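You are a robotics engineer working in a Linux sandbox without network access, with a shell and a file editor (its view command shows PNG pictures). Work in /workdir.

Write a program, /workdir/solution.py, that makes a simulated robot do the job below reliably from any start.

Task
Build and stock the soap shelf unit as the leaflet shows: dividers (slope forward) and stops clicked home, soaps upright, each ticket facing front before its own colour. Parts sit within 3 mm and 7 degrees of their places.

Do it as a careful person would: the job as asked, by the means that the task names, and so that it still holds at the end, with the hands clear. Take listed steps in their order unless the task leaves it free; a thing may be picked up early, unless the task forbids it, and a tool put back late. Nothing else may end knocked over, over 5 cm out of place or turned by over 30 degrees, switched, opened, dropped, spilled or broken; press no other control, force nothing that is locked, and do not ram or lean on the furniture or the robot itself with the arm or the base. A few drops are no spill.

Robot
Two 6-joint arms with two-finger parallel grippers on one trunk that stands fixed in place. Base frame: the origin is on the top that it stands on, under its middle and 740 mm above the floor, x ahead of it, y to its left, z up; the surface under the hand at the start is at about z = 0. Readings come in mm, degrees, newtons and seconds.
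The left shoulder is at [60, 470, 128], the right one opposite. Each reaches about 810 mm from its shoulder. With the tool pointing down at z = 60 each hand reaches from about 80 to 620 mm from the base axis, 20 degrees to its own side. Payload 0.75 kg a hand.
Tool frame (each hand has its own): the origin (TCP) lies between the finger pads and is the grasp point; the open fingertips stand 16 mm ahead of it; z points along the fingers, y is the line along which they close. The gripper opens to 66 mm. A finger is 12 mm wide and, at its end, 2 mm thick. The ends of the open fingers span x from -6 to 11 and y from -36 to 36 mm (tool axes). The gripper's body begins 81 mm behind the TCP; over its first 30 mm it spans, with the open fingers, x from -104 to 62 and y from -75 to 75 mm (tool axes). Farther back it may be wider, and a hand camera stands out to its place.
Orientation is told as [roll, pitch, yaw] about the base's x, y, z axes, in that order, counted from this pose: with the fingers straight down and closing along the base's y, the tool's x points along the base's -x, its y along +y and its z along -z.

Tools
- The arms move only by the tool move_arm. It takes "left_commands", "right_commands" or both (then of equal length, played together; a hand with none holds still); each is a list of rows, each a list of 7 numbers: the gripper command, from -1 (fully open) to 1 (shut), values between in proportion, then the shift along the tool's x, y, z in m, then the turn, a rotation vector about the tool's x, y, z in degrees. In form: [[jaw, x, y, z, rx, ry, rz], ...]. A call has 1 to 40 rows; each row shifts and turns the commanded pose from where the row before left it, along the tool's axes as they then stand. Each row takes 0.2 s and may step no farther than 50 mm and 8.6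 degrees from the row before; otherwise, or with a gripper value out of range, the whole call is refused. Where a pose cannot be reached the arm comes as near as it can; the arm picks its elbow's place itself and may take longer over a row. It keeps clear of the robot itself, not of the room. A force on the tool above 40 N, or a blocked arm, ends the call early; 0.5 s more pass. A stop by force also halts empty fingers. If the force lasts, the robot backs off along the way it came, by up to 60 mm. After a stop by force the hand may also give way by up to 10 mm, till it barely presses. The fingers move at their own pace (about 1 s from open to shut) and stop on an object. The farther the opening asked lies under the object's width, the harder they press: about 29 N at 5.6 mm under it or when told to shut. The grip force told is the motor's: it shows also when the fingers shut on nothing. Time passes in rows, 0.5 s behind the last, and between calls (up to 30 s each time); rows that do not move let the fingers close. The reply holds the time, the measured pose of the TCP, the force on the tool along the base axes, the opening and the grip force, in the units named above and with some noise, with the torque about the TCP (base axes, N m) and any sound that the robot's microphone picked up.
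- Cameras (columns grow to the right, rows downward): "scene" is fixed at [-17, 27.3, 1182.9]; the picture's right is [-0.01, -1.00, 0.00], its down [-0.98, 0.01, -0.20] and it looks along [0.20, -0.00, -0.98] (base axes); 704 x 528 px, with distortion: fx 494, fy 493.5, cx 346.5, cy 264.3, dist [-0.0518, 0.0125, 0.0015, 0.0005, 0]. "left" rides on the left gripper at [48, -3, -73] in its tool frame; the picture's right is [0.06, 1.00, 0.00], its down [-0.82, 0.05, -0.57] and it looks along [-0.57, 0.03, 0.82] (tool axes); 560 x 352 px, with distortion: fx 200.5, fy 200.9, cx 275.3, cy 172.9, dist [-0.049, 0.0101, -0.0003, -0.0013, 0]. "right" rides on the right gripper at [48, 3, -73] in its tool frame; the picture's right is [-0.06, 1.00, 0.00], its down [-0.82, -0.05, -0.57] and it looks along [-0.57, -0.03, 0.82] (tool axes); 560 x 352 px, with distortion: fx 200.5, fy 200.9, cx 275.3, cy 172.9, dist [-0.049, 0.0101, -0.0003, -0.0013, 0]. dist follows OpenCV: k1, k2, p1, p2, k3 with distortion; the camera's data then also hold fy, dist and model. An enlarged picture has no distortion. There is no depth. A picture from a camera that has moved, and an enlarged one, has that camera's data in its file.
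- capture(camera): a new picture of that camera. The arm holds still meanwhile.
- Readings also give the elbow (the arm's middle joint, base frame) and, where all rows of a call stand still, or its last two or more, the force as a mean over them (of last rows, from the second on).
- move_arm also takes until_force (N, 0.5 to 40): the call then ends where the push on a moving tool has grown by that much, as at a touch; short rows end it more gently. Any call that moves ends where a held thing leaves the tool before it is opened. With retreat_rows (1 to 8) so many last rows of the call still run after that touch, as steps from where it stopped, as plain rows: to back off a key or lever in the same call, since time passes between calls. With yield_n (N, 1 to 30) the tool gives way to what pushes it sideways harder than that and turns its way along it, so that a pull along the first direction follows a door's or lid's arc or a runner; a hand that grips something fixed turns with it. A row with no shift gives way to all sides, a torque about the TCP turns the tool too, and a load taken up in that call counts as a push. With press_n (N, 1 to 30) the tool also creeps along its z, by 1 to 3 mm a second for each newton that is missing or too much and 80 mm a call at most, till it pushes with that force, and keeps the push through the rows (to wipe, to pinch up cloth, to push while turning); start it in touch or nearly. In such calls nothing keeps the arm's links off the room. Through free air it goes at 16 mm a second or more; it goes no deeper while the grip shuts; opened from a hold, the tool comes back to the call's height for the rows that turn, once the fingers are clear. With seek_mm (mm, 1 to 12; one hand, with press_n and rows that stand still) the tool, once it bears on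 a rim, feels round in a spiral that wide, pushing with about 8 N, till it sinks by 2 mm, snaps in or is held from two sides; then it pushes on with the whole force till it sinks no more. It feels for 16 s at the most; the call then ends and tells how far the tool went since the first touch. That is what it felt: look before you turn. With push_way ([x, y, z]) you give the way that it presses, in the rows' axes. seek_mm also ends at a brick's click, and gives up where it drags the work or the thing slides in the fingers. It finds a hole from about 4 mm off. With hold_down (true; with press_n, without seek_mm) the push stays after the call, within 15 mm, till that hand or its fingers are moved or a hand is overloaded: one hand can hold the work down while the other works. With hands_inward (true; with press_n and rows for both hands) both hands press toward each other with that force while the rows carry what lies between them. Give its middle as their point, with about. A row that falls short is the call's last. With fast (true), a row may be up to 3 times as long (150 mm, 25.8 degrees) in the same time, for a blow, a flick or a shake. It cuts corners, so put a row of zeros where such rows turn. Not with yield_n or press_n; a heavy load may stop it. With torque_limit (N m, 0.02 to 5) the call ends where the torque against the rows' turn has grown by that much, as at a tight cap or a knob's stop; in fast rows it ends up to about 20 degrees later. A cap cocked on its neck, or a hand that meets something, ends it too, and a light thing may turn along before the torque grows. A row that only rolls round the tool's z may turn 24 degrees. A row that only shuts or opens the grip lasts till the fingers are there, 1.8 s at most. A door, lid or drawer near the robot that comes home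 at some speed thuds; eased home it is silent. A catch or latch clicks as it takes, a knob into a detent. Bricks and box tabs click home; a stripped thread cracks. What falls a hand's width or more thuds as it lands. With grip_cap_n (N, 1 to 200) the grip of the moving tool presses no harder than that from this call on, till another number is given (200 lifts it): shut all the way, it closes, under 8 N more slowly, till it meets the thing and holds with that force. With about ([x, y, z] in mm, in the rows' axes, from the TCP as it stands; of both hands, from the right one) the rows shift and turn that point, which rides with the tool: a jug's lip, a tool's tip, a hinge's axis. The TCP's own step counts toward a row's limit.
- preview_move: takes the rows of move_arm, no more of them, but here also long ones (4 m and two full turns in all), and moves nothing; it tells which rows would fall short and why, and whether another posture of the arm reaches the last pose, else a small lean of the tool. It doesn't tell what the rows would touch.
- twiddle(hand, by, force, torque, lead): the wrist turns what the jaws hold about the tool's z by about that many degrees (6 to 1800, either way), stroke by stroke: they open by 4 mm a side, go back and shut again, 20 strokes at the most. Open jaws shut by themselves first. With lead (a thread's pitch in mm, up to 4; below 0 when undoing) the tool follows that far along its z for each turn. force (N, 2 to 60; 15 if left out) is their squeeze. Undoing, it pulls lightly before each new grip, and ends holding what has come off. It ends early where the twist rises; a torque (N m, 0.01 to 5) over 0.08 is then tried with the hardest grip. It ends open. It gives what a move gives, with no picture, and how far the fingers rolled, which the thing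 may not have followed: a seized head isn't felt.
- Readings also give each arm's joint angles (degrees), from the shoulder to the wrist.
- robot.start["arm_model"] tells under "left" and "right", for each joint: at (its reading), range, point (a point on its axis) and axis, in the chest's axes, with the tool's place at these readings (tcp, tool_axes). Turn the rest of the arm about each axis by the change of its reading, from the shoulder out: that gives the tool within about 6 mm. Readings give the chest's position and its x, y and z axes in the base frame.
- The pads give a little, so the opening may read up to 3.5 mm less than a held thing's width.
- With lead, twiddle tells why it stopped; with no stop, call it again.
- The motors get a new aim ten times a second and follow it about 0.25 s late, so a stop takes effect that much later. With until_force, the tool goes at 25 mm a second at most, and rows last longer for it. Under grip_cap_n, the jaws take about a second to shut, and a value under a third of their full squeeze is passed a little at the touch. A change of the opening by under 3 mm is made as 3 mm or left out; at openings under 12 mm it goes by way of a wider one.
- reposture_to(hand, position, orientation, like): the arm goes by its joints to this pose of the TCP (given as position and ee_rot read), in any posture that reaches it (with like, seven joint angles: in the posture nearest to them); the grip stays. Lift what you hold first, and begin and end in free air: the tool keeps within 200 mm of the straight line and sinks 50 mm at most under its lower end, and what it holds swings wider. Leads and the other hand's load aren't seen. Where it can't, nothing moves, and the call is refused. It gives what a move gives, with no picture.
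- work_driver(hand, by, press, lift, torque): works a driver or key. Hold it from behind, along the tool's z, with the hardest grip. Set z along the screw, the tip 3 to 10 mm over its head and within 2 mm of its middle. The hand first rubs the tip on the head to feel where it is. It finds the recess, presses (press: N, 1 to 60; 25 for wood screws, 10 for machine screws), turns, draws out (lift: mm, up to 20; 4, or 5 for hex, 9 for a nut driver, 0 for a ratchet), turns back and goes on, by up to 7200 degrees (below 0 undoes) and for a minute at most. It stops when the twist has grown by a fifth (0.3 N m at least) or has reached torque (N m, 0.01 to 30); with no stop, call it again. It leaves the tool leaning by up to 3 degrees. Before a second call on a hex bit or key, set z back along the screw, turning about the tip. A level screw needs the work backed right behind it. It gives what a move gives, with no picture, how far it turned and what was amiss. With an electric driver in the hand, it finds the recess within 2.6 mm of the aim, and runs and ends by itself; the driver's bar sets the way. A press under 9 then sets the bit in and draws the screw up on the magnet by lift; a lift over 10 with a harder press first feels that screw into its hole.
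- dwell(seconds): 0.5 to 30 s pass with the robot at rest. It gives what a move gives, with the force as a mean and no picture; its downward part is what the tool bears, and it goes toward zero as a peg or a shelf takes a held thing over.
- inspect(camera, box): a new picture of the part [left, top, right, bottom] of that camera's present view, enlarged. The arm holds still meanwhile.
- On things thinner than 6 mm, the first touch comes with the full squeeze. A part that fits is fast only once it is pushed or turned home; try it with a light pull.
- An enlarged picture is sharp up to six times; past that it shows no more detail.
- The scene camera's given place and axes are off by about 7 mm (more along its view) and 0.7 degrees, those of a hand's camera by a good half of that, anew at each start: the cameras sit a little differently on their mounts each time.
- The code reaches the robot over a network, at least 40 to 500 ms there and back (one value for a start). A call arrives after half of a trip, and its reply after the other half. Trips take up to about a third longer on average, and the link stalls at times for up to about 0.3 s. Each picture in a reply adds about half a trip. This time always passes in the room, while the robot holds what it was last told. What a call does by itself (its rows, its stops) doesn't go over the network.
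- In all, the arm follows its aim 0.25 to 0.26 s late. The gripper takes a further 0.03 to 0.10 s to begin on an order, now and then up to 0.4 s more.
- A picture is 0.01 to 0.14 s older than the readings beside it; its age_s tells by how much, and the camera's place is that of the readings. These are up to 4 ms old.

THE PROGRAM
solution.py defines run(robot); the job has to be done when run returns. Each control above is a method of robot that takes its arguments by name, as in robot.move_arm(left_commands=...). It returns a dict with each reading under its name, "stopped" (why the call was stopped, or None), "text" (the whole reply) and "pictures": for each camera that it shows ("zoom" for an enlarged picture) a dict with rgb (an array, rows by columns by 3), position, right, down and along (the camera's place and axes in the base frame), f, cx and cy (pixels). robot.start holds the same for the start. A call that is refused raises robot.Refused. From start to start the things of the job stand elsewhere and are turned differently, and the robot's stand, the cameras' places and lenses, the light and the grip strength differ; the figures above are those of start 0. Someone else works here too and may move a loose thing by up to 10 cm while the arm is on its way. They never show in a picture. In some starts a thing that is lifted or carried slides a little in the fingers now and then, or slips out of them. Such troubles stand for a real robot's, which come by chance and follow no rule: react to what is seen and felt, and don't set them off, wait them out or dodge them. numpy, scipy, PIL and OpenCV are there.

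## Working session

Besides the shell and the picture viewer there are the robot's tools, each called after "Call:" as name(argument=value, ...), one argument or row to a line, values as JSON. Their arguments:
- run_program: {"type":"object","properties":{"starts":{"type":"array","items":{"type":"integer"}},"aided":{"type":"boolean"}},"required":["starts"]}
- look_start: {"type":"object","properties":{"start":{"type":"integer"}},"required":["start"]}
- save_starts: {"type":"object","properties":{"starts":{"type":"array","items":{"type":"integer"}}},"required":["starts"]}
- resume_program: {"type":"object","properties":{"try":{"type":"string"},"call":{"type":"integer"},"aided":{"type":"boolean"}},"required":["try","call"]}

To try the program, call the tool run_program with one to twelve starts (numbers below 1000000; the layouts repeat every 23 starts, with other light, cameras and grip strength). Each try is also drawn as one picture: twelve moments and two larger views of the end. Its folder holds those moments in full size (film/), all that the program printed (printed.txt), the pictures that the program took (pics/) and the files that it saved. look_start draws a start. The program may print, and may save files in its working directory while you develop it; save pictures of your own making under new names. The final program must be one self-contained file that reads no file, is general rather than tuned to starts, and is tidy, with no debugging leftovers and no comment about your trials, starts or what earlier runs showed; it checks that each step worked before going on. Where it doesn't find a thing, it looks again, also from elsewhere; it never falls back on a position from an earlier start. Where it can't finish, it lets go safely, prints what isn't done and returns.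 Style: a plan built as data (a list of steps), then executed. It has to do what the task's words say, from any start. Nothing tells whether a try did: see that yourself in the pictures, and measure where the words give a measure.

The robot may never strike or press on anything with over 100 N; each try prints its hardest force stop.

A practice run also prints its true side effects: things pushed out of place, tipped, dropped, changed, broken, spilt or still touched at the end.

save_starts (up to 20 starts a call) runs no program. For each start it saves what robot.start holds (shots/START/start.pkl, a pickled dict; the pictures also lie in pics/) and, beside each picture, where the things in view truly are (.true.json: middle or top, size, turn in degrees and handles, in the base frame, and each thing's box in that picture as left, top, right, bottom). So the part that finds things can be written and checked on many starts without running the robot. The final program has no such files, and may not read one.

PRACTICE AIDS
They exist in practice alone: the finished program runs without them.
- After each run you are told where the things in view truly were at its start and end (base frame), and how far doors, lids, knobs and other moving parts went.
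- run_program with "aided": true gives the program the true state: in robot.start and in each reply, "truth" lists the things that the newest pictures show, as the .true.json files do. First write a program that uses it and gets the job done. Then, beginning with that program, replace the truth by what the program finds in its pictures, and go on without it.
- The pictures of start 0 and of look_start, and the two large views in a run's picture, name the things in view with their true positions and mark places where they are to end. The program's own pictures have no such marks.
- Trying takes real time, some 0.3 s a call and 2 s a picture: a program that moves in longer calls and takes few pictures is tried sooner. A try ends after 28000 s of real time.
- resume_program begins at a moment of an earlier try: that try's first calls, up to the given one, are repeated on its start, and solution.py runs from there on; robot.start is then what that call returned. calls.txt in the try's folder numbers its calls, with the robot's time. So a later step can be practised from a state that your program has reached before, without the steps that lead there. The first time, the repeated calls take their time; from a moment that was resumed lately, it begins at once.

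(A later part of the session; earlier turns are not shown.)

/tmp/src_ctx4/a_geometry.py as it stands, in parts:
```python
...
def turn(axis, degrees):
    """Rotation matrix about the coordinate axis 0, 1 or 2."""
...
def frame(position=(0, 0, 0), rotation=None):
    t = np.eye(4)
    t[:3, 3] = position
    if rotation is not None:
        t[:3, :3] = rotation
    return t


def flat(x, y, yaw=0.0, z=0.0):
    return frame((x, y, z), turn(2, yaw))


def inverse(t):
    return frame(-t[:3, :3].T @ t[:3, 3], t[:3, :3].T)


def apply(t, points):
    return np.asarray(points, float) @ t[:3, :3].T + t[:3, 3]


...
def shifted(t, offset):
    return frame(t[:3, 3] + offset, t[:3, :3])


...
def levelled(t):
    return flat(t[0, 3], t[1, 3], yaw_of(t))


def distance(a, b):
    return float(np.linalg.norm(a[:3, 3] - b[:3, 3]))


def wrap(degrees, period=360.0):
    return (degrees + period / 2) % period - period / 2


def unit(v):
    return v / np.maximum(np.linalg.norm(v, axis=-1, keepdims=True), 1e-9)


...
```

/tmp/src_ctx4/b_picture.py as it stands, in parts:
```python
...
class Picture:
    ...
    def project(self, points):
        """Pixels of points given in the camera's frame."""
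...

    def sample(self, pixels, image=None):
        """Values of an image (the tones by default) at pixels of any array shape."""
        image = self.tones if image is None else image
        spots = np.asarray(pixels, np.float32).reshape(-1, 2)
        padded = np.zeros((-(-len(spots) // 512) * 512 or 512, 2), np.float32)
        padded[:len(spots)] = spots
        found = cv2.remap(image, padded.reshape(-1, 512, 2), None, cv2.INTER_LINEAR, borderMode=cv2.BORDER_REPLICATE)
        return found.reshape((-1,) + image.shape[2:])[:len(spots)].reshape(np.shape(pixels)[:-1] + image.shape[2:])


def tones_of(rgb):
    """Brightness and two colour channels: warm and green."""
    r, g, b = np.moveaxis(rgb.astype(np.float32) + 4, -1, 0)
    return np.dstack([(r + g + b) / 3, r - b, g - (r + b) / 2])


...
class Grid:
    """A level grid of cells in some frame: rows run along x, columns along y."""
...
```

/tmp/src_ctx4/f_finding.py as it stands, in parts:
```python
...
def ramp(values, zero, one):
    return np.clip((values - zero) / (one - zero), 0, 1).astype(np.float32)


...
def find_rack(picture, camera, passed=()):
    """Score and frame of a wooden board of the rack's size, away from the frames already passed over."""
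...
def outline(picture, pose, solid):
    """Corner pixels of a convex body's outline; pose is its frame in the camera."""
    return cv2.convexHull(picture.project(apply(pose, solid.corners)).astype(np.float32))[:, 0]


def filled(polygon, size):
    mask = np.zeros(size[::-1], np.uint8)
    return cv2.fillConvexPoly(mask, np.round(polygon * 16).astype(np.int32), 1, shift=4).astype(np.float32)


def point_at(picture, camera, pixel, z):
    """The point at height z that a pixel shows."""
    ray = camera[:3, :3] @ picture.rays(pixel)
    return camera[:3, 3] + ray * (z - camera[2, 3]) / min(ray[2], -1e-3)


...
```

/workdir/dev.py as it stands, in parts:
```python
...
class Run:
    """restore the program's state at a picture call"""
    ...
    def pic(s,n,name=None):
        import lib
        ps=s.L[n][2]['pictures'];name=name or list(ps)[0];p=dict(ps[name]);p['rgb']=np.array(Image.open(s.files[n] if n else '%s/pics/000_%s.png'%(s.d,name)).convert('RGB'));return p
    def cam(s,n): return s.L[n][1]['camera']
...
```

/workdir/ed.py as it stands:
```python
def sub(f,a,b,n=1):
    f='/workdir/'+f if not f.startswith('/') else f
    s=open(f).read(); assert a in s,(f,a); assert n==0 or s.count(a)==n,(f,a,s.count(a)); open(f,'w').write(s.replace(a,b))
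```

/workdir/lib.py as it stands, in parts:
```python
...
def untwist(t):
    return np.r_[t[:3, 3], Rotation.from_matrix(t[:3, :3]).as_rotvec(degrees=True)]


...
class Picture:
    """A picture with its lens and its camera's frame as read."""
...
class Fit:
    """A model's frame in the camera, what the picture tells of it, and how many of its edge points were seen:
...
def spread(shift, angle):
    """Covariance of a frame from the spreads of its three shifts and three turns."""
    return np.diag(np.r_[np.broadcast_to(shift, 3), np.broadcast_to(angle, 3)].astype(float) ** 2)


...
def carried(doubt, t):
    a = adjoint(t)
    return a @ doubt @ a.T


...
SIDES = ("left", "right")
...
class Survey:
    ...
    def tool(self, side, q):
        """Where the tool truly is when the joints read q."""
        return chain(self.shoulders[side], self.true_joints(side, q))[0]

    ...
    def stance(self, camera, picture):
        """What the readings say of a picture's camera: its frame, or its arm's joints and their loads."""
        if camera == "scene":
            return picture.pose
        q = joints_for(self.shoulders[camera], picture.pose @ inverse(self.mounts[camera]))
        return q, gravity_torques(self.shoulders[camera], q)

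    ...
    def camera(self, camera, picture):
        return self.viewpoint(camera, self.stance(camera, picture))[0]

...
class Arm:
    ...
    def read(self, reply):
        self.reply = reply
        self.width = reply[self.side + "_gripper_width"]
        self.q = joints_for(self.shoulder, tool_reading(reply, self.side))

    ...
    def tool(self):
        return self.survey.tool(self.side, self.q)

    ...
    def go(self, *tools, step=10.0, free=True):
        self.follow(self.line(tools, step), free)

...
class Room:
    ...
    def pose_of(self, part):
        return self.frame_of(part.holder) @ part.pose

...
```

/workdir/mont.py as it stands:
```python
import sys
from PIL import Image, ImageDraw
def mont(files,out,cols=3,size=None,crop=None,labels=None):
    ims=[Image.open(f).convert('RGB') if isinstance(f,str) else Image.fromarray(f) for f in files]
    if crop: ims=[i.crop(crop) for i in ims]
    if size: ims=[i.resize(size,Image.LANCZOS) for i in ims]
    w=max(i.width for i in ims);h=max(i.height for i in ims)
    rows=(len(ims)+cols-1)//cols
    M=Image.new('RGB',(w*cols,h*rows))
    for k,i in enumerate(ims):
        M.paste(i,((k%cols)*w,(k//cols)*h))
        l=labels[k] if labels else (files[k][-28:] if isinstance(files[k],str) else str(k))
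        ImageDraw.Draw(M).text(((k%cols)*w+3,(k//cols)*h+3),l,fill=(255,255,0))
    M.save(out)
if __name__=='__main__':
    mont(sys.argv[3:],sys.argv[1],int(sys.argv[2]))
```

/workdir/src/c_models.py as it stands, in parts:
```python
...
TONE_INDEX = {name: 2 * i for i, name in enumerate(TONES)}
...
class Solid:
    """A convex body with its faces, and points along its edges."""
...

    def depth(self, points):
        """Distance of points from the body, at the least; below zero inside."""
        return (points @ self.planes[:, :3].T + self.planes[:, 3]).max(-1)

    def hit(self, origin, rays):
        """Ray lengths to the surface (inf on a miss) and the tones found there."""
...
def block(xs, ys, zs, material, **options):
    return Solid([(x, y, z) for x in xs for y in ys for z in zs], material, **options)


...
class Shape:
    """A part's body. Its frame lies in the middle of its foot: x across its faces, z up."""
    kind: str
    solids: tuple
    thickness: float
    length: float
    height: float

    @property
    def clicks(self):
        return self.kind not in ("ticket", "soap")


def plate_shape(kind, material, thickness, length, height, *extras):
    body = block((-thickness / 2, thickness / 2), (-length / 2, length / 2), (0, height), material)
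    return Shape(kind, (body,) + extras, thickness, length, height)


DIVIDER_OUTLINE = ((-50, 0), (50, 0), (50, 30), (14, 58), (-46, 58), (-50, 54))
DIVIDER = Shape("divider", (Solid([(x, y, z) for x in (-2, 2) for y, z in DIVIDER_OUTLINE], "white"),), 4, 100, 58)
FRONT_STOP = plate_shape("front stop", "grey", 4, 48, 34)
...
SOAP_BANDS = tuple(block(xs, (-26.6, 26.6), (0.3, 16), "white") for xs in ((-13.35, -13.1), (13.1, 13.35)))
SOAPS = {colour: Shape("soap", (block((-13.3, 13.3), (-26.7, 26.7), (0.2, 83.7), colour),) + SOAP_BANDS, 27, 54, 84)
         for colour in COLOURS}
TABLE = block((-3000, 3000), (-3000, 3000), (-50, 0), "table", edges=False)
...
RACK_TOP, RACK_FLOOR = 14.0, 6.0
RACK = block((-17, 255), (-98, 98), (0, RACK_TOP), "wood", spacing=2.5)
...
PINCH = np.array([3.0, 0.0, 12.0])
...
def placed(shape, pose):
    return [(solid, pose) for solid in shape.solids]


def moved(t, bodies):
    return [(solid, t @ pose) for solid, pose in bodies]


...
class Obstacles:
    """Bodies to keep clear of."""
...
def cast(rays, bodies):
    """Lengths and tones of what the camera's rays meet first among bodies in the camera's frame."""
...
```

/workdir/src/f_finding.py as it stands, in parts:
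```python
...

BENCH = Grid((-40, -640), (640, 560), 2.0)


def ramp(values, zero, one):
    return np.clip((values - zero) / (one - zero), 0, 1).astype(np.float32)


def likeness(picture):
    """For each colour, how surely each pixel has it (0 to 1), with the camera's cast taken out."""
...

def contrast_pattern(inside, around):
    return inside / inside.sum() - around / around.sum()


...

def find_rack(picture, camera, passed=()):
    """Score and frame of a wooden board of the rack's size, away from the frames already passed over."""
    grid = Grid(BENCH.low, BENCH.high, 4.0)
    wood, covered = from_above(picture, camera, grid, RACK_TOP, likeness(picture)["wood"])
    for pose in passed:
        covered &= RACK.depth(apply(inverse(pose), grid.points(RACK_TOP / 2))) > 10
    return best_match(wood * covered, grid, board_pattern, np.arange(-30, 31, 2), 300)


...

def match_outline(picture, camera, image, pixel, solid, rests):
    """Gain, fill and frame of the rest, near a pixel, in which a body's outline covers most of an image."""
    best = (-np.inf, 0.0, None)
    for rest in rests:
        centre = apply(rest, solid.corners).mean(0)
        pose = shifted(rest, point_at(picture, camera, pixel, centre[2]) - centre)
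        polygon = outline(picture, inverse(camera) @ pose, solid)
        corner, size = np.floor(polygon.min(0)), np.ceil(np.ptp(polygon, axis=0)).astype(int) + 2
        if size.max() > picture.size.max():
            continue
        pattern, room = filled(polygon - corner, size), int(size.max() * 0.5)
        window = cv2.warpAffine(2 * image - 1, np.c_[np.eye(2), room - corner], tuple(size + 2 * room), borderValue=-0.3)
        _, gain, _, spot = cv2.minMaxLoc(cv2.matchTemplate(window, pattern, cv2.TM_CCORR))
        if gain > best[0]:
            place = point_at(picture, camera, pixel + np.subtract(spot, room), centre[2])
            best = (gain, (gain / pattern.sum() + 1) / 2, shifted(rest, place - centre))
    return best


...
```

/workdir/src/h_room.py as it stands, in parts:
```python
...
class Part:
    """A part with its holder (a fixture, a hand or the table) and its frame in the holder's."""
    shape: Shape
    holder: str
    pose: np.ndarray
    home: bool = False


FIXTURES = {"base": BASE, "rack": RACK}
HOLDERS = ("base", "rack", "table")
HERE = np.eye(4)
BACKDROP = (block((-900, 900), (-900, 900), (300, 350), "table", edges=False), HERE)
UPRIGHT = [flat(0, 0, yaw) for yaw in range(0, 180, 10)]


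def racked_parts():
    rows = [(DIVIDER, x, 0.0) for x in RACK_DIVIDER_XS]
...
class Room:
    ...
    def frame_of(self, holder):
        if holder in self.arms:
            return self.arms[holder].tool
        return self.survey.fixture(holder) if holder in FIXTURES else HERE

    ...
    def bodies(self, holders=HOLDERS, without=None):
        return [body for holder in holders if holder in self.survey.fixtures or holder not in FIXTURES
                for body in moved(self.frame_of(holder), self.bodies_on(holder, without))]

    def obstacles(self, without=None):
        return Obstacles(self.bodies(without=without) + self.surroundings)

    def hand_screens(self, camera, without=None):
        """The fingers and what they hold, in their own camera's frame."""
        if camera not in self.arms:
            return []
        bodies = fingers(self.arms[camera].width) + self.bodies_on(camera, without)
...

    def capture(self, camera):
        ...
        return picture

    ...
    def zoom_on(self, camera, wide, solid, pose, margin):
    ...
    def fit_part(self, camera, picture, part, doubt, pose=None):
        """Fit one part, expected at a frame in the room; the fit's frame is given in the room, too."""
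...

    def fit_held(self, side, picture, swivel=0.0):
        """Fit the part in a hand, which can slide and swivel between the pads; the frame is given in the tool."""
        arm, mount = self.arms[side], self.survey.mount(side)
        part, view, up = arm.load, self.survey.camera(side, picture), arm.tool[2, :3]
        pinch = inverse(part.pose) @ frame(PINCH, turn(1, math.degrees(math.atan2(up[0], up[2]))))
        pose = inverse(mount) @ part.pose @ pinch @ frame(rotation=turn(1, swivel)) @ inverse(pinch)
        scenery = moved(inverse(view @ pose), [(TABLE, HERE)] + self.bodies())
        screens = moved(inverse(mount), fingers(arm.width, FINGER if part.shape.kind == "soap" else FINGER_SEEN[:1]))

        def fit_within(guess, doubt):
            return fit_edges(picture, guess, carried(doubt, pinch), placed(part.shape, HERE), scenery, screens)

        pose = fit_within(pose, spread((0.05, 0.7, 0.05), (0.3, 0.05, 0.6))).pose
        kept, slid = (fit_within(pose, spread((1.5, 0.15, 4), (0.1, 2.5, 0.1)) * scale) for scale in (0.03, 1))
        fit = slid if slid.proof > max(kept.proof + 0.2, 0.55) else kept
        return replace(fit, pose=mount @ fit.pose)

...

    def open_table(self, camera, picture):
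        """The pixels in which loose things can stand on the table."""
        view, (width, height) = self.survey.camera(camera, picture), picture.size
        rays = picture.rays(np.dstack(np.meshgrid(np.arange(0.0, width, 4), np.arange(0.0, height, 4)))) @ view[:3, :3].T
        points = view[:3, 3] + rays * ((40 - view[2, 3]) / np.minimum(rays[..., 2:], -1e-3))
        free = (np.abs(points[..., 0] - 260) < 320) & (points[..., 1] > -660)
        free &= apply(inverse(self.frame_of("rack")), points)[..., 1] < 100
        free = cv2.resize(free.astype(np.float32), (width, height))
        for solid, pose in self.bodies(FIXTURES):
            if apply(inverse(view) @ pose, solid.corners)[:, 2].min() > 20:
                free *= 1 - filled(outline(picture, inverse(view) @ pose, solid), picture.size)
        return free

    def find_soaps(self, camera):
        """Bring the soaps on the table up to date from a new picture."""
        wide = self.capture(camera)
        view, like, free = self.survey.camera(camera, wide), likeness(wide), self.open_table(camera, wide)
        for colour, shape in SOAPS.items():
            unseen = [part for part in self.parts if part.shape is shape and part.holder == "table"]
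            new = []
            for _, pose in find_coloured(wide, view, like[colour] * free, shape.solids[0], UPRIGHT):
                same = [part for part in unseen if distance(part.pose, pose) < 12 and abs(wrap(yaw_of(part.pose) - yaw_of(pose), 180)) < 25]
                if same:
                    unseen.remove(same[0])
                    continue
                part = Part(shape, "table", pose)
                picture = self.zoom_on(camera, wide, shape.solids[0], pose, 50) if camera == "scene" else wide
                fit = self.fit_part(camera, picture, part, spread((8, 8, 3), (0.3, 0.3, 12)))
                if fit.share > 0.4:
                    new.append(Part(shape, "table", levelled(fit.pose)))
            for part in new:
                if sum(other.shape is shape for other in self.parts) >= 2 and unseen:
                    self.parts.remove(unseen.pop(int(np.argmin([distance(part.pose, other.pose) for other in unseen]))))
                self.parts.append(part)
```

View /workdir/start0/pics/000_scene.png

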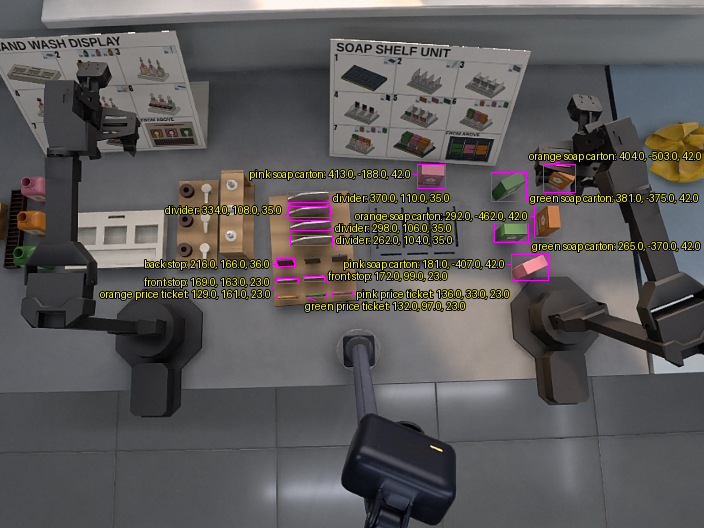

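```bash
cd /workdir; awk '$1>=563 && $1<=592' runs/014_start9/log.txt | grep -v "fit " | cut -c1-140; cat > /tmp/e2.py <<'E'
import glob,re,numpy as np
rows=[]
for f in sorted(glob.glob('/workdir/runs/01[45]*/log.txt')):
    L=open(f).read().split('\n');num=lambda l,k=0:np.array(re.findall(r'\[([^\]]*)\]',l)[k].split(),float)
    for i,l in enumerate(L):
        if 'HOP' in l: hop=l
        if ' put ' in l and 'part soap' in L[i-1] and '-> base' in hop:
            j=max(k for k in range(i) if ' seat ' in L[k]);go=num(L[j-1]);st=num(L[j-2],1);p=num(l)
            rows.append((p[0],p[1],-go[0],-go[1],-st[0],-st[1],go[3],go[4]))
            if abs(p[1])>1.5 or abs(p[0])>1.5: print(f[-22:-8],l.split()[0],hop.split('->')[1],p[:2],'go',go,'settle',st)
r=np.array(rows);print(len(r),r.mean(0).round(2),r.std(0).round(2));print(np.corrcoef(r.T).round(2)[:2])
E
python3 /tmp/e2.py
```

```text
 564   859 soaps [('g', 247, -248, 25), ('p', 479, -313, 167), ('p', 93, -230, 65), ('o', 438, -61, 86)]
 564   859 HOP right table [ 479.1 -312.7] -> base [-12.2   0. ] 27/17/-0 yaw -90 0.76
 565   864   travel [-1.3  0.4 -0.8  0.1  0.2  0.2]
 566   864   part soap [-1.2 -0.7  1.1  0.1  0.  -0.2] 121 1.00 true-believed [ 7.9 -0.3  0. ] yaw -103.0 tilt 0
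 567   866   go [-0.7 -0.6 -1.4 -0.2  0.3  0. ]
 568   866   part soap [ 0.2  0.   0.6  0.1  0.  -0.1] 127 0.99 true-believed [ 6.5 -0.7  0. ] yaw -103.0 tilt 0
 568   866   settle 0 [ 0.2 -0.6 -1.2 -0.2  0.2 -0.1] -> [ 0.2 -0.6 -1.2 -0.2  0.2 -0.1]
 569   868   go [-0.3 -0.3 -0.6 -0.1  0.1 -0.1]
 570   868   part soap [-0.1 -0.1  0.6  0.1  0.   0.1] 159 0.98 true-believed [ 6.7 -0.7  0. ] yaw -103.0 tilt 0
 570   868   settle 0 [ 0.5 -0.4 -0.4 -0.1  0.1 -0.1] -> [ 0.5 -0.4 -0.4 -0.1  0.1 -0.1]
 573   873   jaw 0 26.80 9.30 [-0.4 -1.1  0.1  0.2  0.   0. ]
 574   875   go [-0.1 -0.1  2.8  0.  -0.1  0. ]
 574   875   held [ 0.   0.4 -0.4  0.1  0.   0. ]
 575   880   travel [-0.4 -0.7  0.8  0.2  0.1  0.2]
 577   880   hold 26.8 soap [-0.1  0.   0.3  0.1  0.   0. ] 130 0.99 true-believed [ 7.3 -0.1 -0.9] yaw -90.0 tilt 0
 578   883   go [ 0.  -0.2  3.2  0.1 -0.1  0.1]
 580   883   hold 26.8 soap [0.  0.  0.  0.  0.1 0. ] 131 1.00 true-believed [ 6.4 -0.1  0. ] yaw -90.0 tilt 0
 581   886   settle 1 [ 0.7 -0.7  2.9  0.1 -0.2  0. ] -> [-0.7  0.   0.9 -0.1  0.2  0. ]
 582   887   go [-0.8 -0.1 -0.6 -0.1  0.2  0. ]
 584   890   go [-1.5  0.  -0.4 -0.1  0.1  0. ]
 586   892   go [-0.7 -0.3  0.6 -0.3  0.4  0. ]
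 587   892   settle 0 [ 0.1 -0.5  0.4 -0.2  0.3  0. ] -> [ 0.1 -0.5  0.4 -0.2  0.3  0. ]
 588   894   go [-1.5 -2.2 -2.4 -0.6  0.5  0.1]
 588   894   seat True (0, 0) 0.90
 590   896   jaw 34 33.80 0.00 [ 0.1 -0.5  0.   0.2  0.  -0.1]
 591   898   go [-0.5  0.3  0.3  0.1  0.1  0. ]
 592   898   part soap [-0.4 -2.4  0.8  0.   0.  -0.4] 107 0.99 true-believed [6.7 3.  0. ] yaw -91.0 tilt 0
 592   898   put [  0.4   2.4   0.    0.    0.  179.6]
 592   898 STEP END front pink soap True
 592   898 STEP back orange soap
uns/014_start0 604  base [-12.2   0. ] 27/17/-0 yaw -90 0.79 [0.3 1.6] go [-1.3 -1.3 -1.6 -0.1  0.3  0. ] settle [-1.2  0.2  0.   0.5  0.   0.1]
uns/014_start6 663  base [-12.2   0. ] 27/17/-0 yaw -90 0.91 [3.  0.8] go [-1.1 -0.6 -1.7 -0.1  0.3 -0.2] settle [ 0.  -0.4  0.  -0.2  0.1 -0.1]
uns/014_start9 592  base [-12.2   0. ] 27/17/-0 yaw -90 0.76 [0.4 2.4] go [-1.5 -2.2 -2.4 -0.6  0.5  0.1] settle [ 0.1 -0.5  0.4 -0.2  0.3  0. ]
ns/015_start10 535  base [-12.2 -64. ] 54/17/5 yaw 180 0.45 [0.4 2.9] go [-0.2 -2.  -3.8 -0.6  0.   0.2] settle [-0.9 -1.2 -2.8 -0.3 -0.2  0.1]
ns/015_start10 631  base [-12.2   0. ] 27/17/-0 yaw -90 0.74 [0.5 1.8] go [-0.2 -1.3 -1.8 -0.3  0.2 -0.2] settle [ 0.3 -0.4  1.6 -0.2 -0.1 -0.2]
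ns/015_start12 618  base [ 16.5 -64. ] 54/17/-0 yaw 0 0.30 [-2.1 -0.6] go [ 1.  -0.1 -2.8 -0.1  0.1  0.2] settle [-0.8 -0.1 -2.3 -0.3  0.2 -0.2]
ns/015_start12 652  base [16.5 64. ] 54/17/-0 yaw 0 0.96 [0.  2.3] go [-1.1 -1.2 -0.8  0.  -0.1 -0.1] settle [-0.8 -0.9 -1.6  0.1 -0.5 -0.1]
ns/015_start14 782  base [16.5  0. ] 54/6/-0 yaw 0 3.26 [-2.4  1.1] go [ 0.5 -0.8 -1.5 -0.3  0.   0. ] settle [ 1.2 -0.9 -0.1 -0.2 -0.1  0. ]
ns/015_start15 647  base [16.5 64. ] 54/17/-0 yaw 0 0.85 [0.4 2.8] go [-0.1 -1.2 -1.4 -0.1 -0.1 -0.1] settle [-0.7  0.1  2.3  0.1  0.  -0.1]
ns/015_start16 557  base [-12.2  64. ] 54/17/-0 yaw 0 0.25 [ 1.6 -1.3] go [-1.9 -0.1 -1.8 -0.5  0.1  0. ] settle [-1.5  1.1 -1.5 -0.2 -0.3  0. ]
ns/015_start16 589  base [-12.2   0. ] 27/17/-0 yaw -90 0.65 [ 1.2 -2.6] go [-1.6  0.8 -2.2 -0.1  0.1  0. ] settle [-1.2  0.8 -0.3 -0.2 -0.2  0.1]
ns/015_start16 656  base [ 16.5 -64. ] 54/17/-0 yaw 180 0.40 [ 0.2 -1.7] go [-1.2  1.6 -0.2  0.1  0.2 -0.2] settle [-0.2 -0.2  0.5 -0.1 -0.1 -0.1]
uns/015_start3 646  base [16.5  0. ] 54/6/10 yaw 180 6.91 [-0.3 -1.6] go [ 0.5  1.3 -1.9 -0.1  0.1  0.2] settle [ 0.   0.9  0.5 -0.1  0.1  0.3]
uns/015_start8 582  base [-12.2   0. ] 27/17/-0 yaw -90 0.79 [2.8 1. ] go [-1.6 -2.3 -1.9 -0.5  0.2 -0.1] settle [-0.9 -1.3 -1.7 -0.1  0.   0.2]
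uns/015_start8 646  base [ 16.5 -64. ] 54/6/24 yaw 180 9.45 [0.7 2.3] go [-0.3 -1.6 -2.6 -0.5  0.2 -0.1] settle [ 0.1 -1.2  0.4 -0.3  0.5  0.2]
89 [ 0.08  0.11  0.51  0.39  0.34  0.06 -0.15  0.11] [0.7  1.02 0.64 0.8  0.61 0.61 0.19 0.14]
[[ 1.    0.12  0.59  0.13  0.32 -0.03 -0.17  0.24]
 [ 0.12  1.   -0.04  0.8  -0.05  0.57 -0.25  0.01]]
```

```bash
cd /workdir; awk '$1>=407 && $1<=420' runs/015_start14/log.txt | cut -c1-420 | cut -c1-60,200-420; grep -l "pop" runs/01[345]*/log.txt; grep -B3 -A3 -h "pop" runs/013*/log.txt | cut -c1-120 | head -40; grep -n "LOSE\|left the tool\|thud" runs/013*/log.txt | cut -c1-200
```

```text
 407   566   push 30 [ 0.3  0.  -0.2  0.1  0.   0.1] [ 4.  -
 408   567   !! stopped in row 2 (left hand): the force on t
 408   567   push 36 [ 0.9  0.2 -0.5  0.4  0.1 -0.2] [ 0.6 -
 409   568   push 0 [-1.   0.2 -0.6  0.  -0.1  0.1] [-1.   3
 409   568   seat False (0, 2) 2.15
 410   570   go [-0.5  0.3  0.2 -0.1  0.   0.1]
 411   570   fit left base [-0.2 -0.2  0.  -0.1  0.   0.1] 4
 412   570   hold 2.9 back stop [ 0.1  0.   0.1  0.  -0.2 -0
 417   575   settle 5 [-1.  -3.8  0.4 -0.1 -0.3  0.1] -> [-1
 418   576   go [-4.7 -0.3 -7.5  0.4  0.3 -0.3]
 419   577   !! None pop []
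 419   577   push 5 [-0.4  0.1  0.6 -0.1 -0.1 -0.2] [-4.1  8
 420   578   !! None snap []
 420   578   push 0 [ 0.   0.1 -0.1  0.   0.  -0.1] [-8.5 15
 420   578   seat True (0, -2) 9.87
runs/013_start2/log.txt
runs/013_start6/log.txt
runs/013_start9/log.txt
runs/015_start14/log.txt
  84   119   go [ 1.5  1.4 10.2  0.7 -0.3 -0.2]
  85   119   hold 2.9 divider [-0.1  2.5  1.9  3.6 -0.2 -0.2] 85 0.75 true-believed [-1.8 -1.7  0.3] yaw -89.0 tilt 2
  85   119   held [0.  0.1 0.7 0.2 0.  0. ]
  86   124   !! None pop []
  86   124   travel [-2.2  2.7 -1.4 -0.1  0.2 -0.2]
  87   124   fit right base [-2.1  0.1  0.4 -0.1  0.2  0.7] 874 0.88
  87   124   hold 2.7 divider [-0.1  3.5 -2.7  5.7 -0.2 -0.3] 110 0.99 true-believed [-3.1 -3.5 -5.4] yaw -90.0 tilt 1
--
 146   203   part divider [ 0.   0.   0.2 -0.1  0.  -0.1] 144 1.00 true-believed [-0.6 -1.6  0. ] yaw -89.0 tilt 0
 147   205   settle 1 [-1.1  1.9  0.2  0.   0.2  0. ] -> [-1.  -0.7  0.8 -0.7  0.2  0.1]
 150   208   jaw 0 2.90 32.20 [-0.2 -0.3  0.6  0.   0.   0. ]
 151   210   !! None pop []
 151   210   go [-1.   0.7  2.   0.3  0.   0. ]
 152   210   hold 2.7 divider [-0.2  0.9  1.1  0.7 -0.3 -0.2] 109 0.98 true-believed [-1.5 -2.9  1.2] yaw -90.0 tilt 1
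 152   210   held [0.  1.2 0.8 0.2 0.  0. ]
--
  97   112   fit left base [ 2.   1.6 -1.1  0.2  0.4  0.3] 327 0.35
  97   112 TROUBLE carry_out the base is not where it was
  97   112 RECOVER
  98   115   !! stopped in row 12 (left hand): the force on the tool passed its limit at 51 N (the readings are from aft
  98   115 TROUBLE recover the left arm was stopped: stopped in row 12 (left hand): the force on the tool passed its lim
  98   115 RECOVER
 102   121   fit scene base [ 3.1 -0.2 -0.1  0.  -0.1  2.9] 75 0.04
--
 244   258   fit left base [ 0.   2.9  2.7  1.   0.1 -0.3] 699 0.91
 244   258   hold 2.8 divider [ 0.  -4.1  8.7 -8.5 -0.2 -0.3] 65 0.58 true-believed [ 9.6 -2.3 -9.8] yaw -91.0 tilt 2
 245   260   settle 1 [4.2 0.3 2.5 0.3 0.6 0.1] -> [ 0.9  0.6 -0.5  0.1  0.4  0.7]
 246   261   !! None pop []
 246   261   go [-0.5  0.1 -4.9  0.5  0.1  0.2]
 247   262   push 5 [ 0.1  0.7  0.5 -0.2  0.   0.1] [ 2.5 -3.2  3.1]
 248   263   push 0 [-0.1 -0.1 -1.   0.   0.   0.3] [-2.9  0.4 -8.1]
--
 259   375   !! stopped in row 2 (left hand): the force on the tool passed its limit at 40 N (the readings are from afte
 259   375   push 24 [ 2.1  1.3 -1.2  0.2  0.1  0. ] [ 3.2 -3.4  3.3]
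 260   376   push 30 [ 3.4 -1.2 -0.7  0.2  1.   0. ] [  6.2 -11.4  22. ]
 261   377   !! stopped in row 2 (left hand): the force on the tool passed its limit at 43 N (the readings are from afte
 261   377   push 35 [ 0.8  1.5 -0.6  0.1  0.1 -0.1] [ 1.3 -2.7  3.1]
 262   379   !! None snap []
 262   379   push 0 [-4.7  0.6 -4.8 -0.3 -0.6  0. ] [ 2.8 -3.8 -3.1]
--
runs/013_start0/log.txt:570: 447   602   !! stopped in row 9 (right hand): the held thing left the tool; the commanded pose is now the measured one thud []
runs/013_start0/log.txt:571: 447   602 TROUBLE travel the right arm was stopped: stopped in row 9 (right hand): the held thing left the tool; the commanded pose is now the measured one
runs/013_start6/log.txt:282: 262   278   !! stopped in row 6 (left hand): the held thing left the tool; the commanded pose is now the measured one None []
runs/013_start6/log.txt:283: 262   278 TROUBLE recover the left arm was stopped: stopped in row 6 (left hand): the held thing left the tool; the commanded pose is now the measured one
runs/013_start9/log.txt:549: 486   679   !! None thud []
```

```bash
cd /workdir; rm -rf /tmp/src_ctx5; cp -r src /tmp/src_ctx5; cat ed.py build.py; cat > /tmp/edit1.py <<'E'
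import sys;sys.path.insert(0,'/workdir')
from ed import sub
f='src/c_models.py'
sub(f,'''    kind: str
    solids: tuple
    thickness: float
    length: float
    height: float

    @property
    def clicks(self):
        return self.kind not in ("ticket", "soap")
''','''    kind: str
    material: str
    solids: tuple
    thickness: float
    length: float
    height: float

    @property
    def clicks(self):
        return self.kind not in ("ticket", "soap")

    @property
    def middle(self):
        return np.array([0.0, 0.0, self.height / 2])
''')
sub(f,'return Shape(kind, (body,) + extras,','return Shape(kind, material, (body,) + extras,')
sub(f,'''DIVIDER = Shape("divider", (Solid([(x, y, z) for x in (-2, 2) for y, z in DIVIDER_OUTLINE], "white"),), 4, 100, 58)''',
'''DIVIDER = Shape("divider", "white", (Solid([(x, y, z) for x in (-2, 2) for y, z in DIVIDER_OUTLINE], "white"),), 4, 100, 58)''')
sub(f,'''Shape("soap", (block(''','''Shape("soap", colour, (block(''')

f='src/a_geometry.py'
sub(f,'''def distance(a, b):''','''def slid_on_level(old, new, point):
    """The frame that comes nearest to `new` by shifting and turning `old` on the level, about a point of its own."""
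    pivot = frame(apply(old, point))
    return pivot @ levelled(inverse(pivot) @ new @ inverse(old) @ pivot) @ inverse(pivot) @ old


def distance(a, b):''')
sub(f,'''def wrap(degrees, period=360.0):
    return (degrees + period / 2) % period - period / 2


''','')

f='src/f_finding.py'
s=open(f).read();i=s.index('def match_outline')
s=s[:i]+'''def match_soap(picture, camera, image, pixel, shape, rests):
    """Gain, fill and frame of the rest, near a pixel, in which a soap's coloured part covers most of an image."""
    best = (-np.inf, 0.0, None)
    for rest in rests:
        middle = apply(rest, shape.middle)
        pose = inverse(camera) @ shifted(rest, point_at(picture, camera, pixel, middle[2]) - middle)
        polygon = outline(picture, pose, shape.solids[0])
        corner, size = np.floor(polygon.min(0)), np.ceil(np.ptp(polygon, axis=0)).astype(int) + 2
        if size.max() > picture.size.max():
            continue
        pattern, room = filled(polygon - corner, size), int(size.max() * 0.4)
        for band in shape.solids[1:]:
            if band.corners[0, 0] * inverse(pose)[0, 3] > band.corners[0, 0] ** 2:
                pattern *= 1 - filled(outline(picture, pose, band) - corner, size)
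        window = cv2.warpAffine(2 * image - 1, np.c_[np.eye(2), room - corner], tuple(size + 2 * room), borderValue=-0.3)
        _, gain, _, spot = cv2.minMaxLoc(cv2.matchTemplate(window, pattern, cv2.TM_CCORR))
        if gain > best[0]:
            place = point_at(picture, camera, pixel + np.subtract(spot, room), middle[2])
            best = (gain, (gain / max(pattern.sum(), 1) + 1) / 2, shifted(rest, place - middle))
    return best


def soap_patches(picture, camera, image, shape):
    """For each patch of a colour that a soap would fill, its best frame in each way of resting."""
    image, untried, found = image.copy(), image.copy(), []
    for _ in range(8):
        _, strength, _, spot = cv2.minMaxLoc(cv2.blur(untried, (9, 9)))
        if strength < 0.55:
            break
        cv2.circle(untried, spot, 8, 0, -1)
        _, _, pose = match_soap(picture, camera, image, np.array(spot, float), shape, RESTS[0][::3] + RESTS[1][:18:3])
        if pose is None:
            continue
        pixel = picture.project(apply(inverse(camera) @ pose, shape.middle))
        matches = [match for rests in RESTS if (match := match_soap(picture, camera, image, pixel, shape, rests))[2] is not None]
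        _, fill, pose = max(matches, key=lambda match: match[0], default=(0, 0, pose))
        polygon = outline(picture, inverse(camera) @ pose, shape.solids[0])
        inside, near, far = (filled(polygon.mean(0) + (polygon - polygon.mean(0)) * k, picture.size) for k in (1, 1.2, 1.6))
        untried *= 1 - near
        if fill > 0.62 and np.sum(image * (far - near)) < 0.4 * np.sum(far - near):
            found.append([pose for _, _, pose in matches])
            image *= 1 - inside
    return found
'''
s=s.replace('''BENCH = Grid((-40, -640), (640, 560), 2.0)
''','''BENCH = Grid((-40, -640), (640, 560), 2.0)

# A soap stands, lies on its face or lies on its side.
RESTS = [[flat(0, 0, yaw, z) @ frame(rotation=lie) for yaw in range(0, yaws, 10)]
         for lie, z, yaws in ((np.eye(3), 0, 180), (turn(1, 90), 13.5, 360), (turn(0, 90), 27, 360))]
''')
open(f,'w').write(s)

f='src/b_picture.py'
sub(f,'''    def sample(self, pixels, image=None):''','''    @functools.cached_property
    def likeness(self):
        """For each colour, how surely each pixel has it (0 to 1), with the camera's cast taken out."""
        warm, green = (self.tones[..., i] / (self.tones[..., 0] + 5) for i in (1, 2))
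        grey = (np.abs(warm) < 0.35) & (np.abs(green) < 0.12)
        if grey.mean() > 0.1:
            warm, green = warm - np.median(warm[grey]), green - np.median(green[grey])
        level = 1 - ramp(np.abs(green), 0.1, 0.2)
        return {"green": ramp(green - 0.3 * np.abs(warm), 0.05, 0.2), "pink": ramp(-green - 0.12 * np.abs(warm), 0.04, 0.14),
                "orange": ramp(warm, 0.3, 0.6) * level, "wood": ramp(warm, 0.15, 0.35) * level}

    def sample(self, pixels, image=None):''')
sub(f,'''def tones_of(rgb):''','''def ramp(values, zero, one):
    return np.clip((values - zero) / (one - zero), 0, 1).astype(np.float32)


def tones_of(rgb):''')
f='src/f_finding.py'
s=open(f).read();i=s.index('def ramp');j=s.index('def contrast_pattern');s=s[:i]+s[j:]
s=s.replace('likeness(picture)["wood"]','picture.likeness["wood"]')
s=s.replace('''def find_rack(picture, camera, passed=()):
    """Score and frame of a wooden board of the rack's size, away from the frames already passed over."""''','''def find_rack(picture, camera):
    """Score and frame of a wooden board of the rack's size."""''')
s=s.replace('''    for pose in passed:
        covered &= RACK.depth(apply(inverse(pose), grid.points(RACK_TOP / 2))) > 10
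''','')
open(f,'w').write(s)
sub('src/c_models.py','''    def depth(self, points):
        """Distance of points from the body, at the least; below zero inside."""
        return (points @ self.planes[:, :3].T + self.planes[:, 3]).max(-1)

''','')

f='src/h_room.py'
sub(f,'''UPRIGHT = [flat(0, 0, yaw) for yaw in range(0, 180, 10)]
''','')
sub(f,'''    home: bool = False
''','''    home: bool = False

    @property
    def upright(self):
        return self.pose[2, 2] > 0.9

    def is_near(self, pose):
        """Whether a frame in the holder's is about the part's own, or that turned by half."""
        middles = apply(self.pose, self.shape.middle) - apply(pose, self.shape.middle)
        return np.linalg.norm(middles) < 12 and np.abs(np.diag(self.pose[:3, :3].T @ pose[:3, :3])).min() > 0.9
''')
sub(f,'''        return Obstacles(self.bodies(without=without) + self.surroundings)''','''        return Obstacles([(TABLE, HERE)] + self.bodies(without=without) + self.surroundings)''')
sub(f,'''    def fit_held(self, side, picture, swivel=0.0):
        """Fit the part in a hand, which can slide and swivel between the pads; the frame is given in the tool."""
        arm, mount = self.arms[side], self.survey.mount(side)
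        part, view, up = arm.load, self.survey.camera(side, picture), arm.tool[2, :3]
        pinch = inverse(part.pose) @ frame(PINCH, turn(1, math.degrees(math.atan2(up[0], up[2]))))
        pose = inverse(mount) @ part.pose @ pinch @ frame(rotation=turn(1, swivel)) @ inverse(pinch)
        scenery''','''    def fit_resting(self, camera, picture, part, pose, shift, rise=1.2, lean=0.15):
        """Fit a part that may have shifted and turned on what it rests on, from a frame in the room."""
        level = inverse(pose) @ frame(apply(pose, part.shape.middle))
        return self.fit_part(camera, picture, part, carried(spread((shift, shift, rise), (lean, lean, shift)), level), pose)

    def agreement(self, camera, picture, part, pose):
        """How well a coloured part, at a frame in the room, accounts for its colour thereabouts (0 to 1)."""
        seen, colour = inverse(self.survey.camera(camera, picture)), part.shape.material
        corners = picture.project(apply(seen @ pose, part.shape.solids[0].corners))
        margin = 0.2 * np.ptp(corners, axis=0).max()
        low, high = np.maximum(corners.min(0) - margin, 0), np.minimum(corners.max(0) + margin, picture.size - 1)
        pixels = np.stack(np.meshgrid(*np.linspace(low, high, 48).T), -1).reshape(-1, 2)
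        rays, like = unit(picture.rays(pixels)), picture.sample(pixels, picture.likeness[colour])
        own, tones = cast(rays, placed(part.shape, seen @ pose))
        other, beyond = cast(rays, moved(seen, self.bodies(without=part)) + self.hand_screens(camera, part))
        inside = (own < other) & (tones // 2 == TONE_INDEX[colour] // 2)
        outside = ~inside & ((own < other) | ~np.isin(beyond // 2 * 2, [TONE_INDEX[name] for name in (colour, "wood", "unsure")]))
        return np.sum(like * inside) / (inside.sum() + np.sum(like * outside) + 20) * np.all(high > low)

    def fit_held(self, side, picture, held):
        """Fit the part in a hand, which can slide and swivel between the pads; its frames are given in the tool."""
        arm, mount = self.arms[side], self.survey.mount(side)
        part, view, up = arm.load, self.survey.camera(side, picture), arm.tool[2, :3]
        pinch = inverse(held) @ frame(PINCH, turn(1, math.degrees(math.atan2(up[0], up[2]))))
        pose, corners = inverse(mount) @ held, part.shape.solids[0].corners
        foot = apply(pose, corners[corners[:, 2] < 1])
        if np.any(cast(unit(foot), moved(inverse(view), self.bodies()))[0] < np.linalg.norm(foot, axis=1)):
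            return Fit(held, np.zeros((6, 6)))
        scenery''')
s=open(f).read();i=s.index('    def open_table')
s=s[:i]+'''    def open_table(self, camera, picture):
        """The pixels in which loose things can be on the table."""
        view, (width, height) = self.survey.camera(camera, picture), picture.size
        rays = picture.rays(np.dstack(np.meshgrid(np.arange(0.0, width, 4), np.arange(0.0, height, 4)))) @ view[:3, :3].T
        points = view[:3, 3] + rays * ((40 - view[2, 3]) / np.minimum(rays[..., 2:], -1e-3))
        free = (np.abs(points[..., 0] - 260) < 340) & (points[..., 1] > -680)
        free &= apply(inverse(self.frame_of("rack")), points)[..., 1] < 100
        free = cv2.resize(free.astype(np.float32), (width, height))
        for solid, pose in self.bodies((*FIXTURES, *SIDES)):
            if apply(inverse(view) @ pose, solid.corners)[:, 2].min() > 20:
                free *= 1 - filled(outline(picture, inverse(view) @ pose, solid), picture.size)
        return free

    def soap_among(self, camera, wide, shape, guesses):
        """The soap that a closer look shows at one of some frames, if any. One that stands is likelier."""
        picture, best = self.zoom_on(camera, wide, shape.solids[0], guesses[0], 50) if camera == "scene" else wide, (0.9, None)
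        for guess in guesses:
            part = Part(shape, "table", guess)
            fit = self.fit_resting(camera, picture, part, guess, 8, rise=3)
            part.pose = slid_on_level(guess, fit.pose, shape.middle)
            score = self.agreement(camera, picture, part, fit.pose) + fit.share / 2 + 0.05 * part.upright
            best = max(best, (score, part), key=lambda scored: scored[0])
        return best[1]

    def find_soaps(self, camera):
        """Bring the soaps on the table up to date from a new picture."""
        wide = self.capture(camera)
        view, free = self.survey.camera(camera, wide), self.open_table(camera, wide)
        for colour, shape in SOAPS.items():
            unseen, new = [part for part in self.parts if part.shape is shape and part.holder == "table"], []
            for guesses in soap_patches(wide, view, wide.likeness[colour] * free, shape):
                same = [part for part in unseen if any(map(part.is_near, guesses))]
                if same:
                    unseen.remove(same[0])
                else:
                    new.append(self.soap_among(camera, wide, shape, guesses))
            for part in filter(None, new):
                if sum(other.shape is shape for other in self.parts) >= 2 and unseen:
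                    self.parts.remove(unseen.pop(int(np.argmin([distance(part.pose, other.pose) for other in unseen]))))
                self.parts.append(part)
'''
open(f,'w').write(s)
E
python3 /tmp/edit1.py && python3 build.py exp/trace.py; grep -n "wrap(\|\.depth(" src/*.py | head; cat /tmp/b1.py
```

```text
def sub(f,a,b,n=1):
    f='/workdir/'+f if not f.startswith('/') else f
    s=open(f).read(); assert a in s,(f,a); assert n==0 or s.count(a)==n,(f,a,s.count(a)); open(f,'w').write(s.replace(a,b))
import glob,sys
def build(extra=(),out='solution.py',skip=()):
    fs=[f for f in sorted(glob.glob('/workdir/src/*.py')) if not any(s in f for s in skip)]+list(extra)
    open('/workdir/'+out,'w').write('\n\n'.join(open(f).read().strip('\n')+'\n' for f in fs))
if __name__=='__main__':
    build(out='lib.py')
    build(sys.argv[1:])
import sys,time;sys.path.insert(0,'/workdir')
from dev import *
import lib
for s in sys.argv[1:]:
    r=Run('013_start'+s);lines=open(r.d+'/log.txt').read().split('\n');out=[];t0=time.time()
    for i,l in enumerate(lines):
        if 'part soap' not in l: continue
        n=int(l[:4])
        if r.cam(n)=='scene' or 'fit ' in lines[i-1]: continue
        R=r.room(n);c=r.cam(n);p=lib.Picture(r.pic(n));a=R.arms[c];tool=a.tool
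        part=min((q for q in R.parts if q.shape.kind=='soap' and q.holder=='table'),key=lambda q:np.linalg.norm(lib.apply(q.pose,(0,0,70))[:2]-(tool[:2,3]+tool[:2,2]*10)),default=None)
        if part is None: continue
        T=[t for t in r.L[n][2]['truth'] if 'soap' in t['name']]
        if not T: continue
        t=min(T,key=lambda t:np.linalg.norm(t['centre']-lib.apply(part.pose,(0,0,42))))
        if t['tilt']>5 or np.linalg.norm(t['centre']-lib.apply(part.pose,(0,0,42)))>30: continue
        f=R.fit_part(c,p,part,lib.spread((6,6,1.2),(.15,.15,5)))
        e=t['centre']-lib.apply(f.pose,(0,0,42));out.append((n,*e,lib.wrap(t['yaw']+90-lib.yaw_of(f.pose),180),f.share,float(re.search(r'\] \d+ (\S+)',l)[1]) if (re:=__import__('re')) else 0))
    o=np.array(out);m=np.median(o,0);print(s,len(o),'median',m[1:],'min share',o[:,5].min(),'%.2fs'%((time.time()-t0)/len(o)))
    for x in o:
        if np.abs(x[1:5]-m[1:5]).max()>2.2 or x[5]<.6: print('   ',x)
```

```bash
cd /workdir; cat > /tmp/g1.py <<'E'
import sys,time,collections;sys.path.insert(0,'/workdir')
from dev import *
import lib
from lib import *
out=collections.defaultdict(list)
for s in sys.argv[1:]:
    r=Run('015_start'+s);lines=open(r.d+'/log.txt').read().split('\n');hop=None
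    for i,l in enumerate(lines):
        if not l[:4].strip().isdigit(): continue
        n=int(l[:4])
        if 'part soap' in l and r.cam(n)!='scene':
            R=r.room(n);c=r.cam(n);p=Picture(r.pic(n));a=R.arms[c];a.q=R.survey.stance(c,p)[0];tool=a.tool
            part=min((q for q in R.parts if q.shape.kind=='soap'),key=lambda q:np.linalg.norm(apply(R.pose_of(q),(0,0,70))[:2]-(tool[:2,3]+tool[:2,2]*10)))
            f=R.fit_resting(c,p,part,R.pose_of(part),5)
            g=R.agreement(c,p,part,f.pose)
            w=[R.agreement(c,p,part,f.pose@flat(*d)) for d in ((10,0),(-10,0),(0,15),(0,-15),(0,0,30))]
            out[part.holder].append((g,f.share,max(w),f'{s}:{n}'))
        if 'hold' in l and 'soap' in l:
            R=r.room(n-1);c=r.cam(n-1);p=Picture(r.pic(n-1));a=R.arms[c];a.q=R.survey.stance(c,p)[0];part=a.load
            sw=np.arange(-60,61,6)
            g=np.array([R.agreement(c,p,part,a.tool@frame(PINCH,turn(1,k))@frame(-PINCH)@part.pose) for k in sw])
            out['held'].append((g[10],g.max()-g[10],max(g[:8].max(),g[13:].max())-g[10],f'{s}:{n} {sw[g.argmax()]}'))
        if ' put ' in l and 'ticket' in lines[i+1]:
            R=r.room(n);c=r.cam(n);p=Picture(r.pic(n));a=R.arms[c];a.q=R.survey.stance(c,p)[0]
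            part=[q for q in R.parts if q.shape.kind=='ticket' and q.holder=='base' and q.shape.material in lines[i+1]][0]
            f=R.fit_part(c,p,part,spread((.3,1,3),(2,.3,.3)));e=untwist(inverse(R.pose_of(part))@f.pose)
            out['ticket'].append((R.agreement(c,p,part,f.pose),f.share,e[2],f'{s}:{n}'))
for k,v in out.items():
    A=np.array([x[:3] for x in v]);print(k,len(v));print(np.percentile(A,[0,5,50,95,100],axis=0).T)
    print('  ',[(x[3],round(float(x[0]),2)) for x in sorted(v)[:6]])
    if k=='held': print('  ',[(x[3],round(float(x[1]),2)) for x in sorted(v,key=lambda x:-x[1])[:8]])
E
(python3 /tmp/g1.py 3 4 5 8 10 11 > /tmp/o1 2>&1 &  python3 /tmp/g1.py 12 13 14 15 16 17 > /tmp/o2 2>&1; wait); cat /tmp/o1 /tmp/o2
```

```text
ticket 18
[[ 0.26  0.4   0.58  0.73  0.73]
 [ 0.56  0.65  0.98  1.    1.  ]
 [-0.22 -0.07  0.38  3.99  3.99]]
   [('3:438', 0.26), ('8:456', 0.42), ('3:464', 0.45), ('4:441', 0.46), ('3:412', 0.47), ('4:467', 0.48)]
table 97
[[0.73 0.8  0.87 0.93 0.94]
 [0.45 0.59 0.73 1.   1.  ]
 [0.56 0.63 0.65 0.68 0.71]]
   [('10:509', 0.73), ('8:654', 0.75), ('4:536', 0.76), ('4:538', 0.77), ('3:592', 0.78), ('10:671', 0.8)]
held 70
[[ 0.41  0.71  0.84  0.92  0.93]
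 [ 0.    0.    0.    0.03  0.34]
 [-0.16 -0.14 -0.06  0.03  0.34]]
   [('4:562 -60', 0.41), ('4:565 -60', 0.42), ('8:661 -6', 0.68), ('10:713 18', 0.7), ('8:664 18', 0.71), ('10:710 0', 0.72)]
   [('4:565 -60', 0.34), ('4:562 -60', 0.34), ('3:633 30', 0.03), ('10:713 18', 0.03), ('8:664 18', 0.02), ('3:570 -6', 0.02), ('10:681 24', 0.01), ('3:599 -6', 0.0)]
base 38
[[0.7  0.77 0.85 0.92 0.92]
 [0.74 0.76 0.92 1.   1.  ]
 [0.57 0.58 0.68 0.74 0.77]]
   [('3:553', 0.7), ('8:612', 0.77), ('3:646', 0.77), ('8:582', 0.78), ('8:586', 0.78), ('8:588', 0.78)]
ticket 18
[[ 0.39  0.41  0.58  0.73  0.73]
 [ 0.61  0.64  0.97  1.    1.  ]
 [-0.4  -0.34  0.35  2.17  2.2 ]]
   [('14:568', 0.39), ('17:448', 0.41), ('16:451', 0.48), ('13:495', 0.53), ('17:474', 0.55), ('17:422', 0.56)]
table 108
[[0.72 0.8  0.87 0.93 0.95]
 [0.55 0.6  0.7  1.   1.  ]
 [0.58 0.62 0.65 0.69 0.7 ]]
   [('17:577', 0.72), ('17:507', 0.78), ('17:511', 0.79), ('17:509', 0.79), ('14:628', 0.8), ('14:630', 0.8)]
held 76
[[ 0.62  0.7   0.83  0.91  0.93]
 [ 0.    0.    0.    0.01  0.03]
 [-0.17 -0.12 -0.05  0.01  0.03]]
   [('17:618 -36', 0.62), ('14:702 0', 0.69), ('17:518 0', 0.69), ('17:521 0', 0.69), ('14:734 0', 0.7), ('17:489 0', 0.7)]
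   [('17:618 -36', 0.03), ('17:652 30', 0.03), ('17:621 24', 0.02), ('16:607 -6', 0.02), ('12:635 -12', 0.01), ('12:603 -6', 0.01), ('17:587 24', 0.01), ('14:705 42', 0.01)]
base 44
[[0.74 0.77 0.85 0.92 0.93]
 [0.74 0.8  0.93 1.   1.  ]
 [0.61 0.62 0.68 0.76 0.77]]
   [('13:694', 0.74), ('16:594', 0.76), ('16:596', 0.77), ('16:589', 0.77), ('16:622', 0.78), ('17:665', 0.79)]
```

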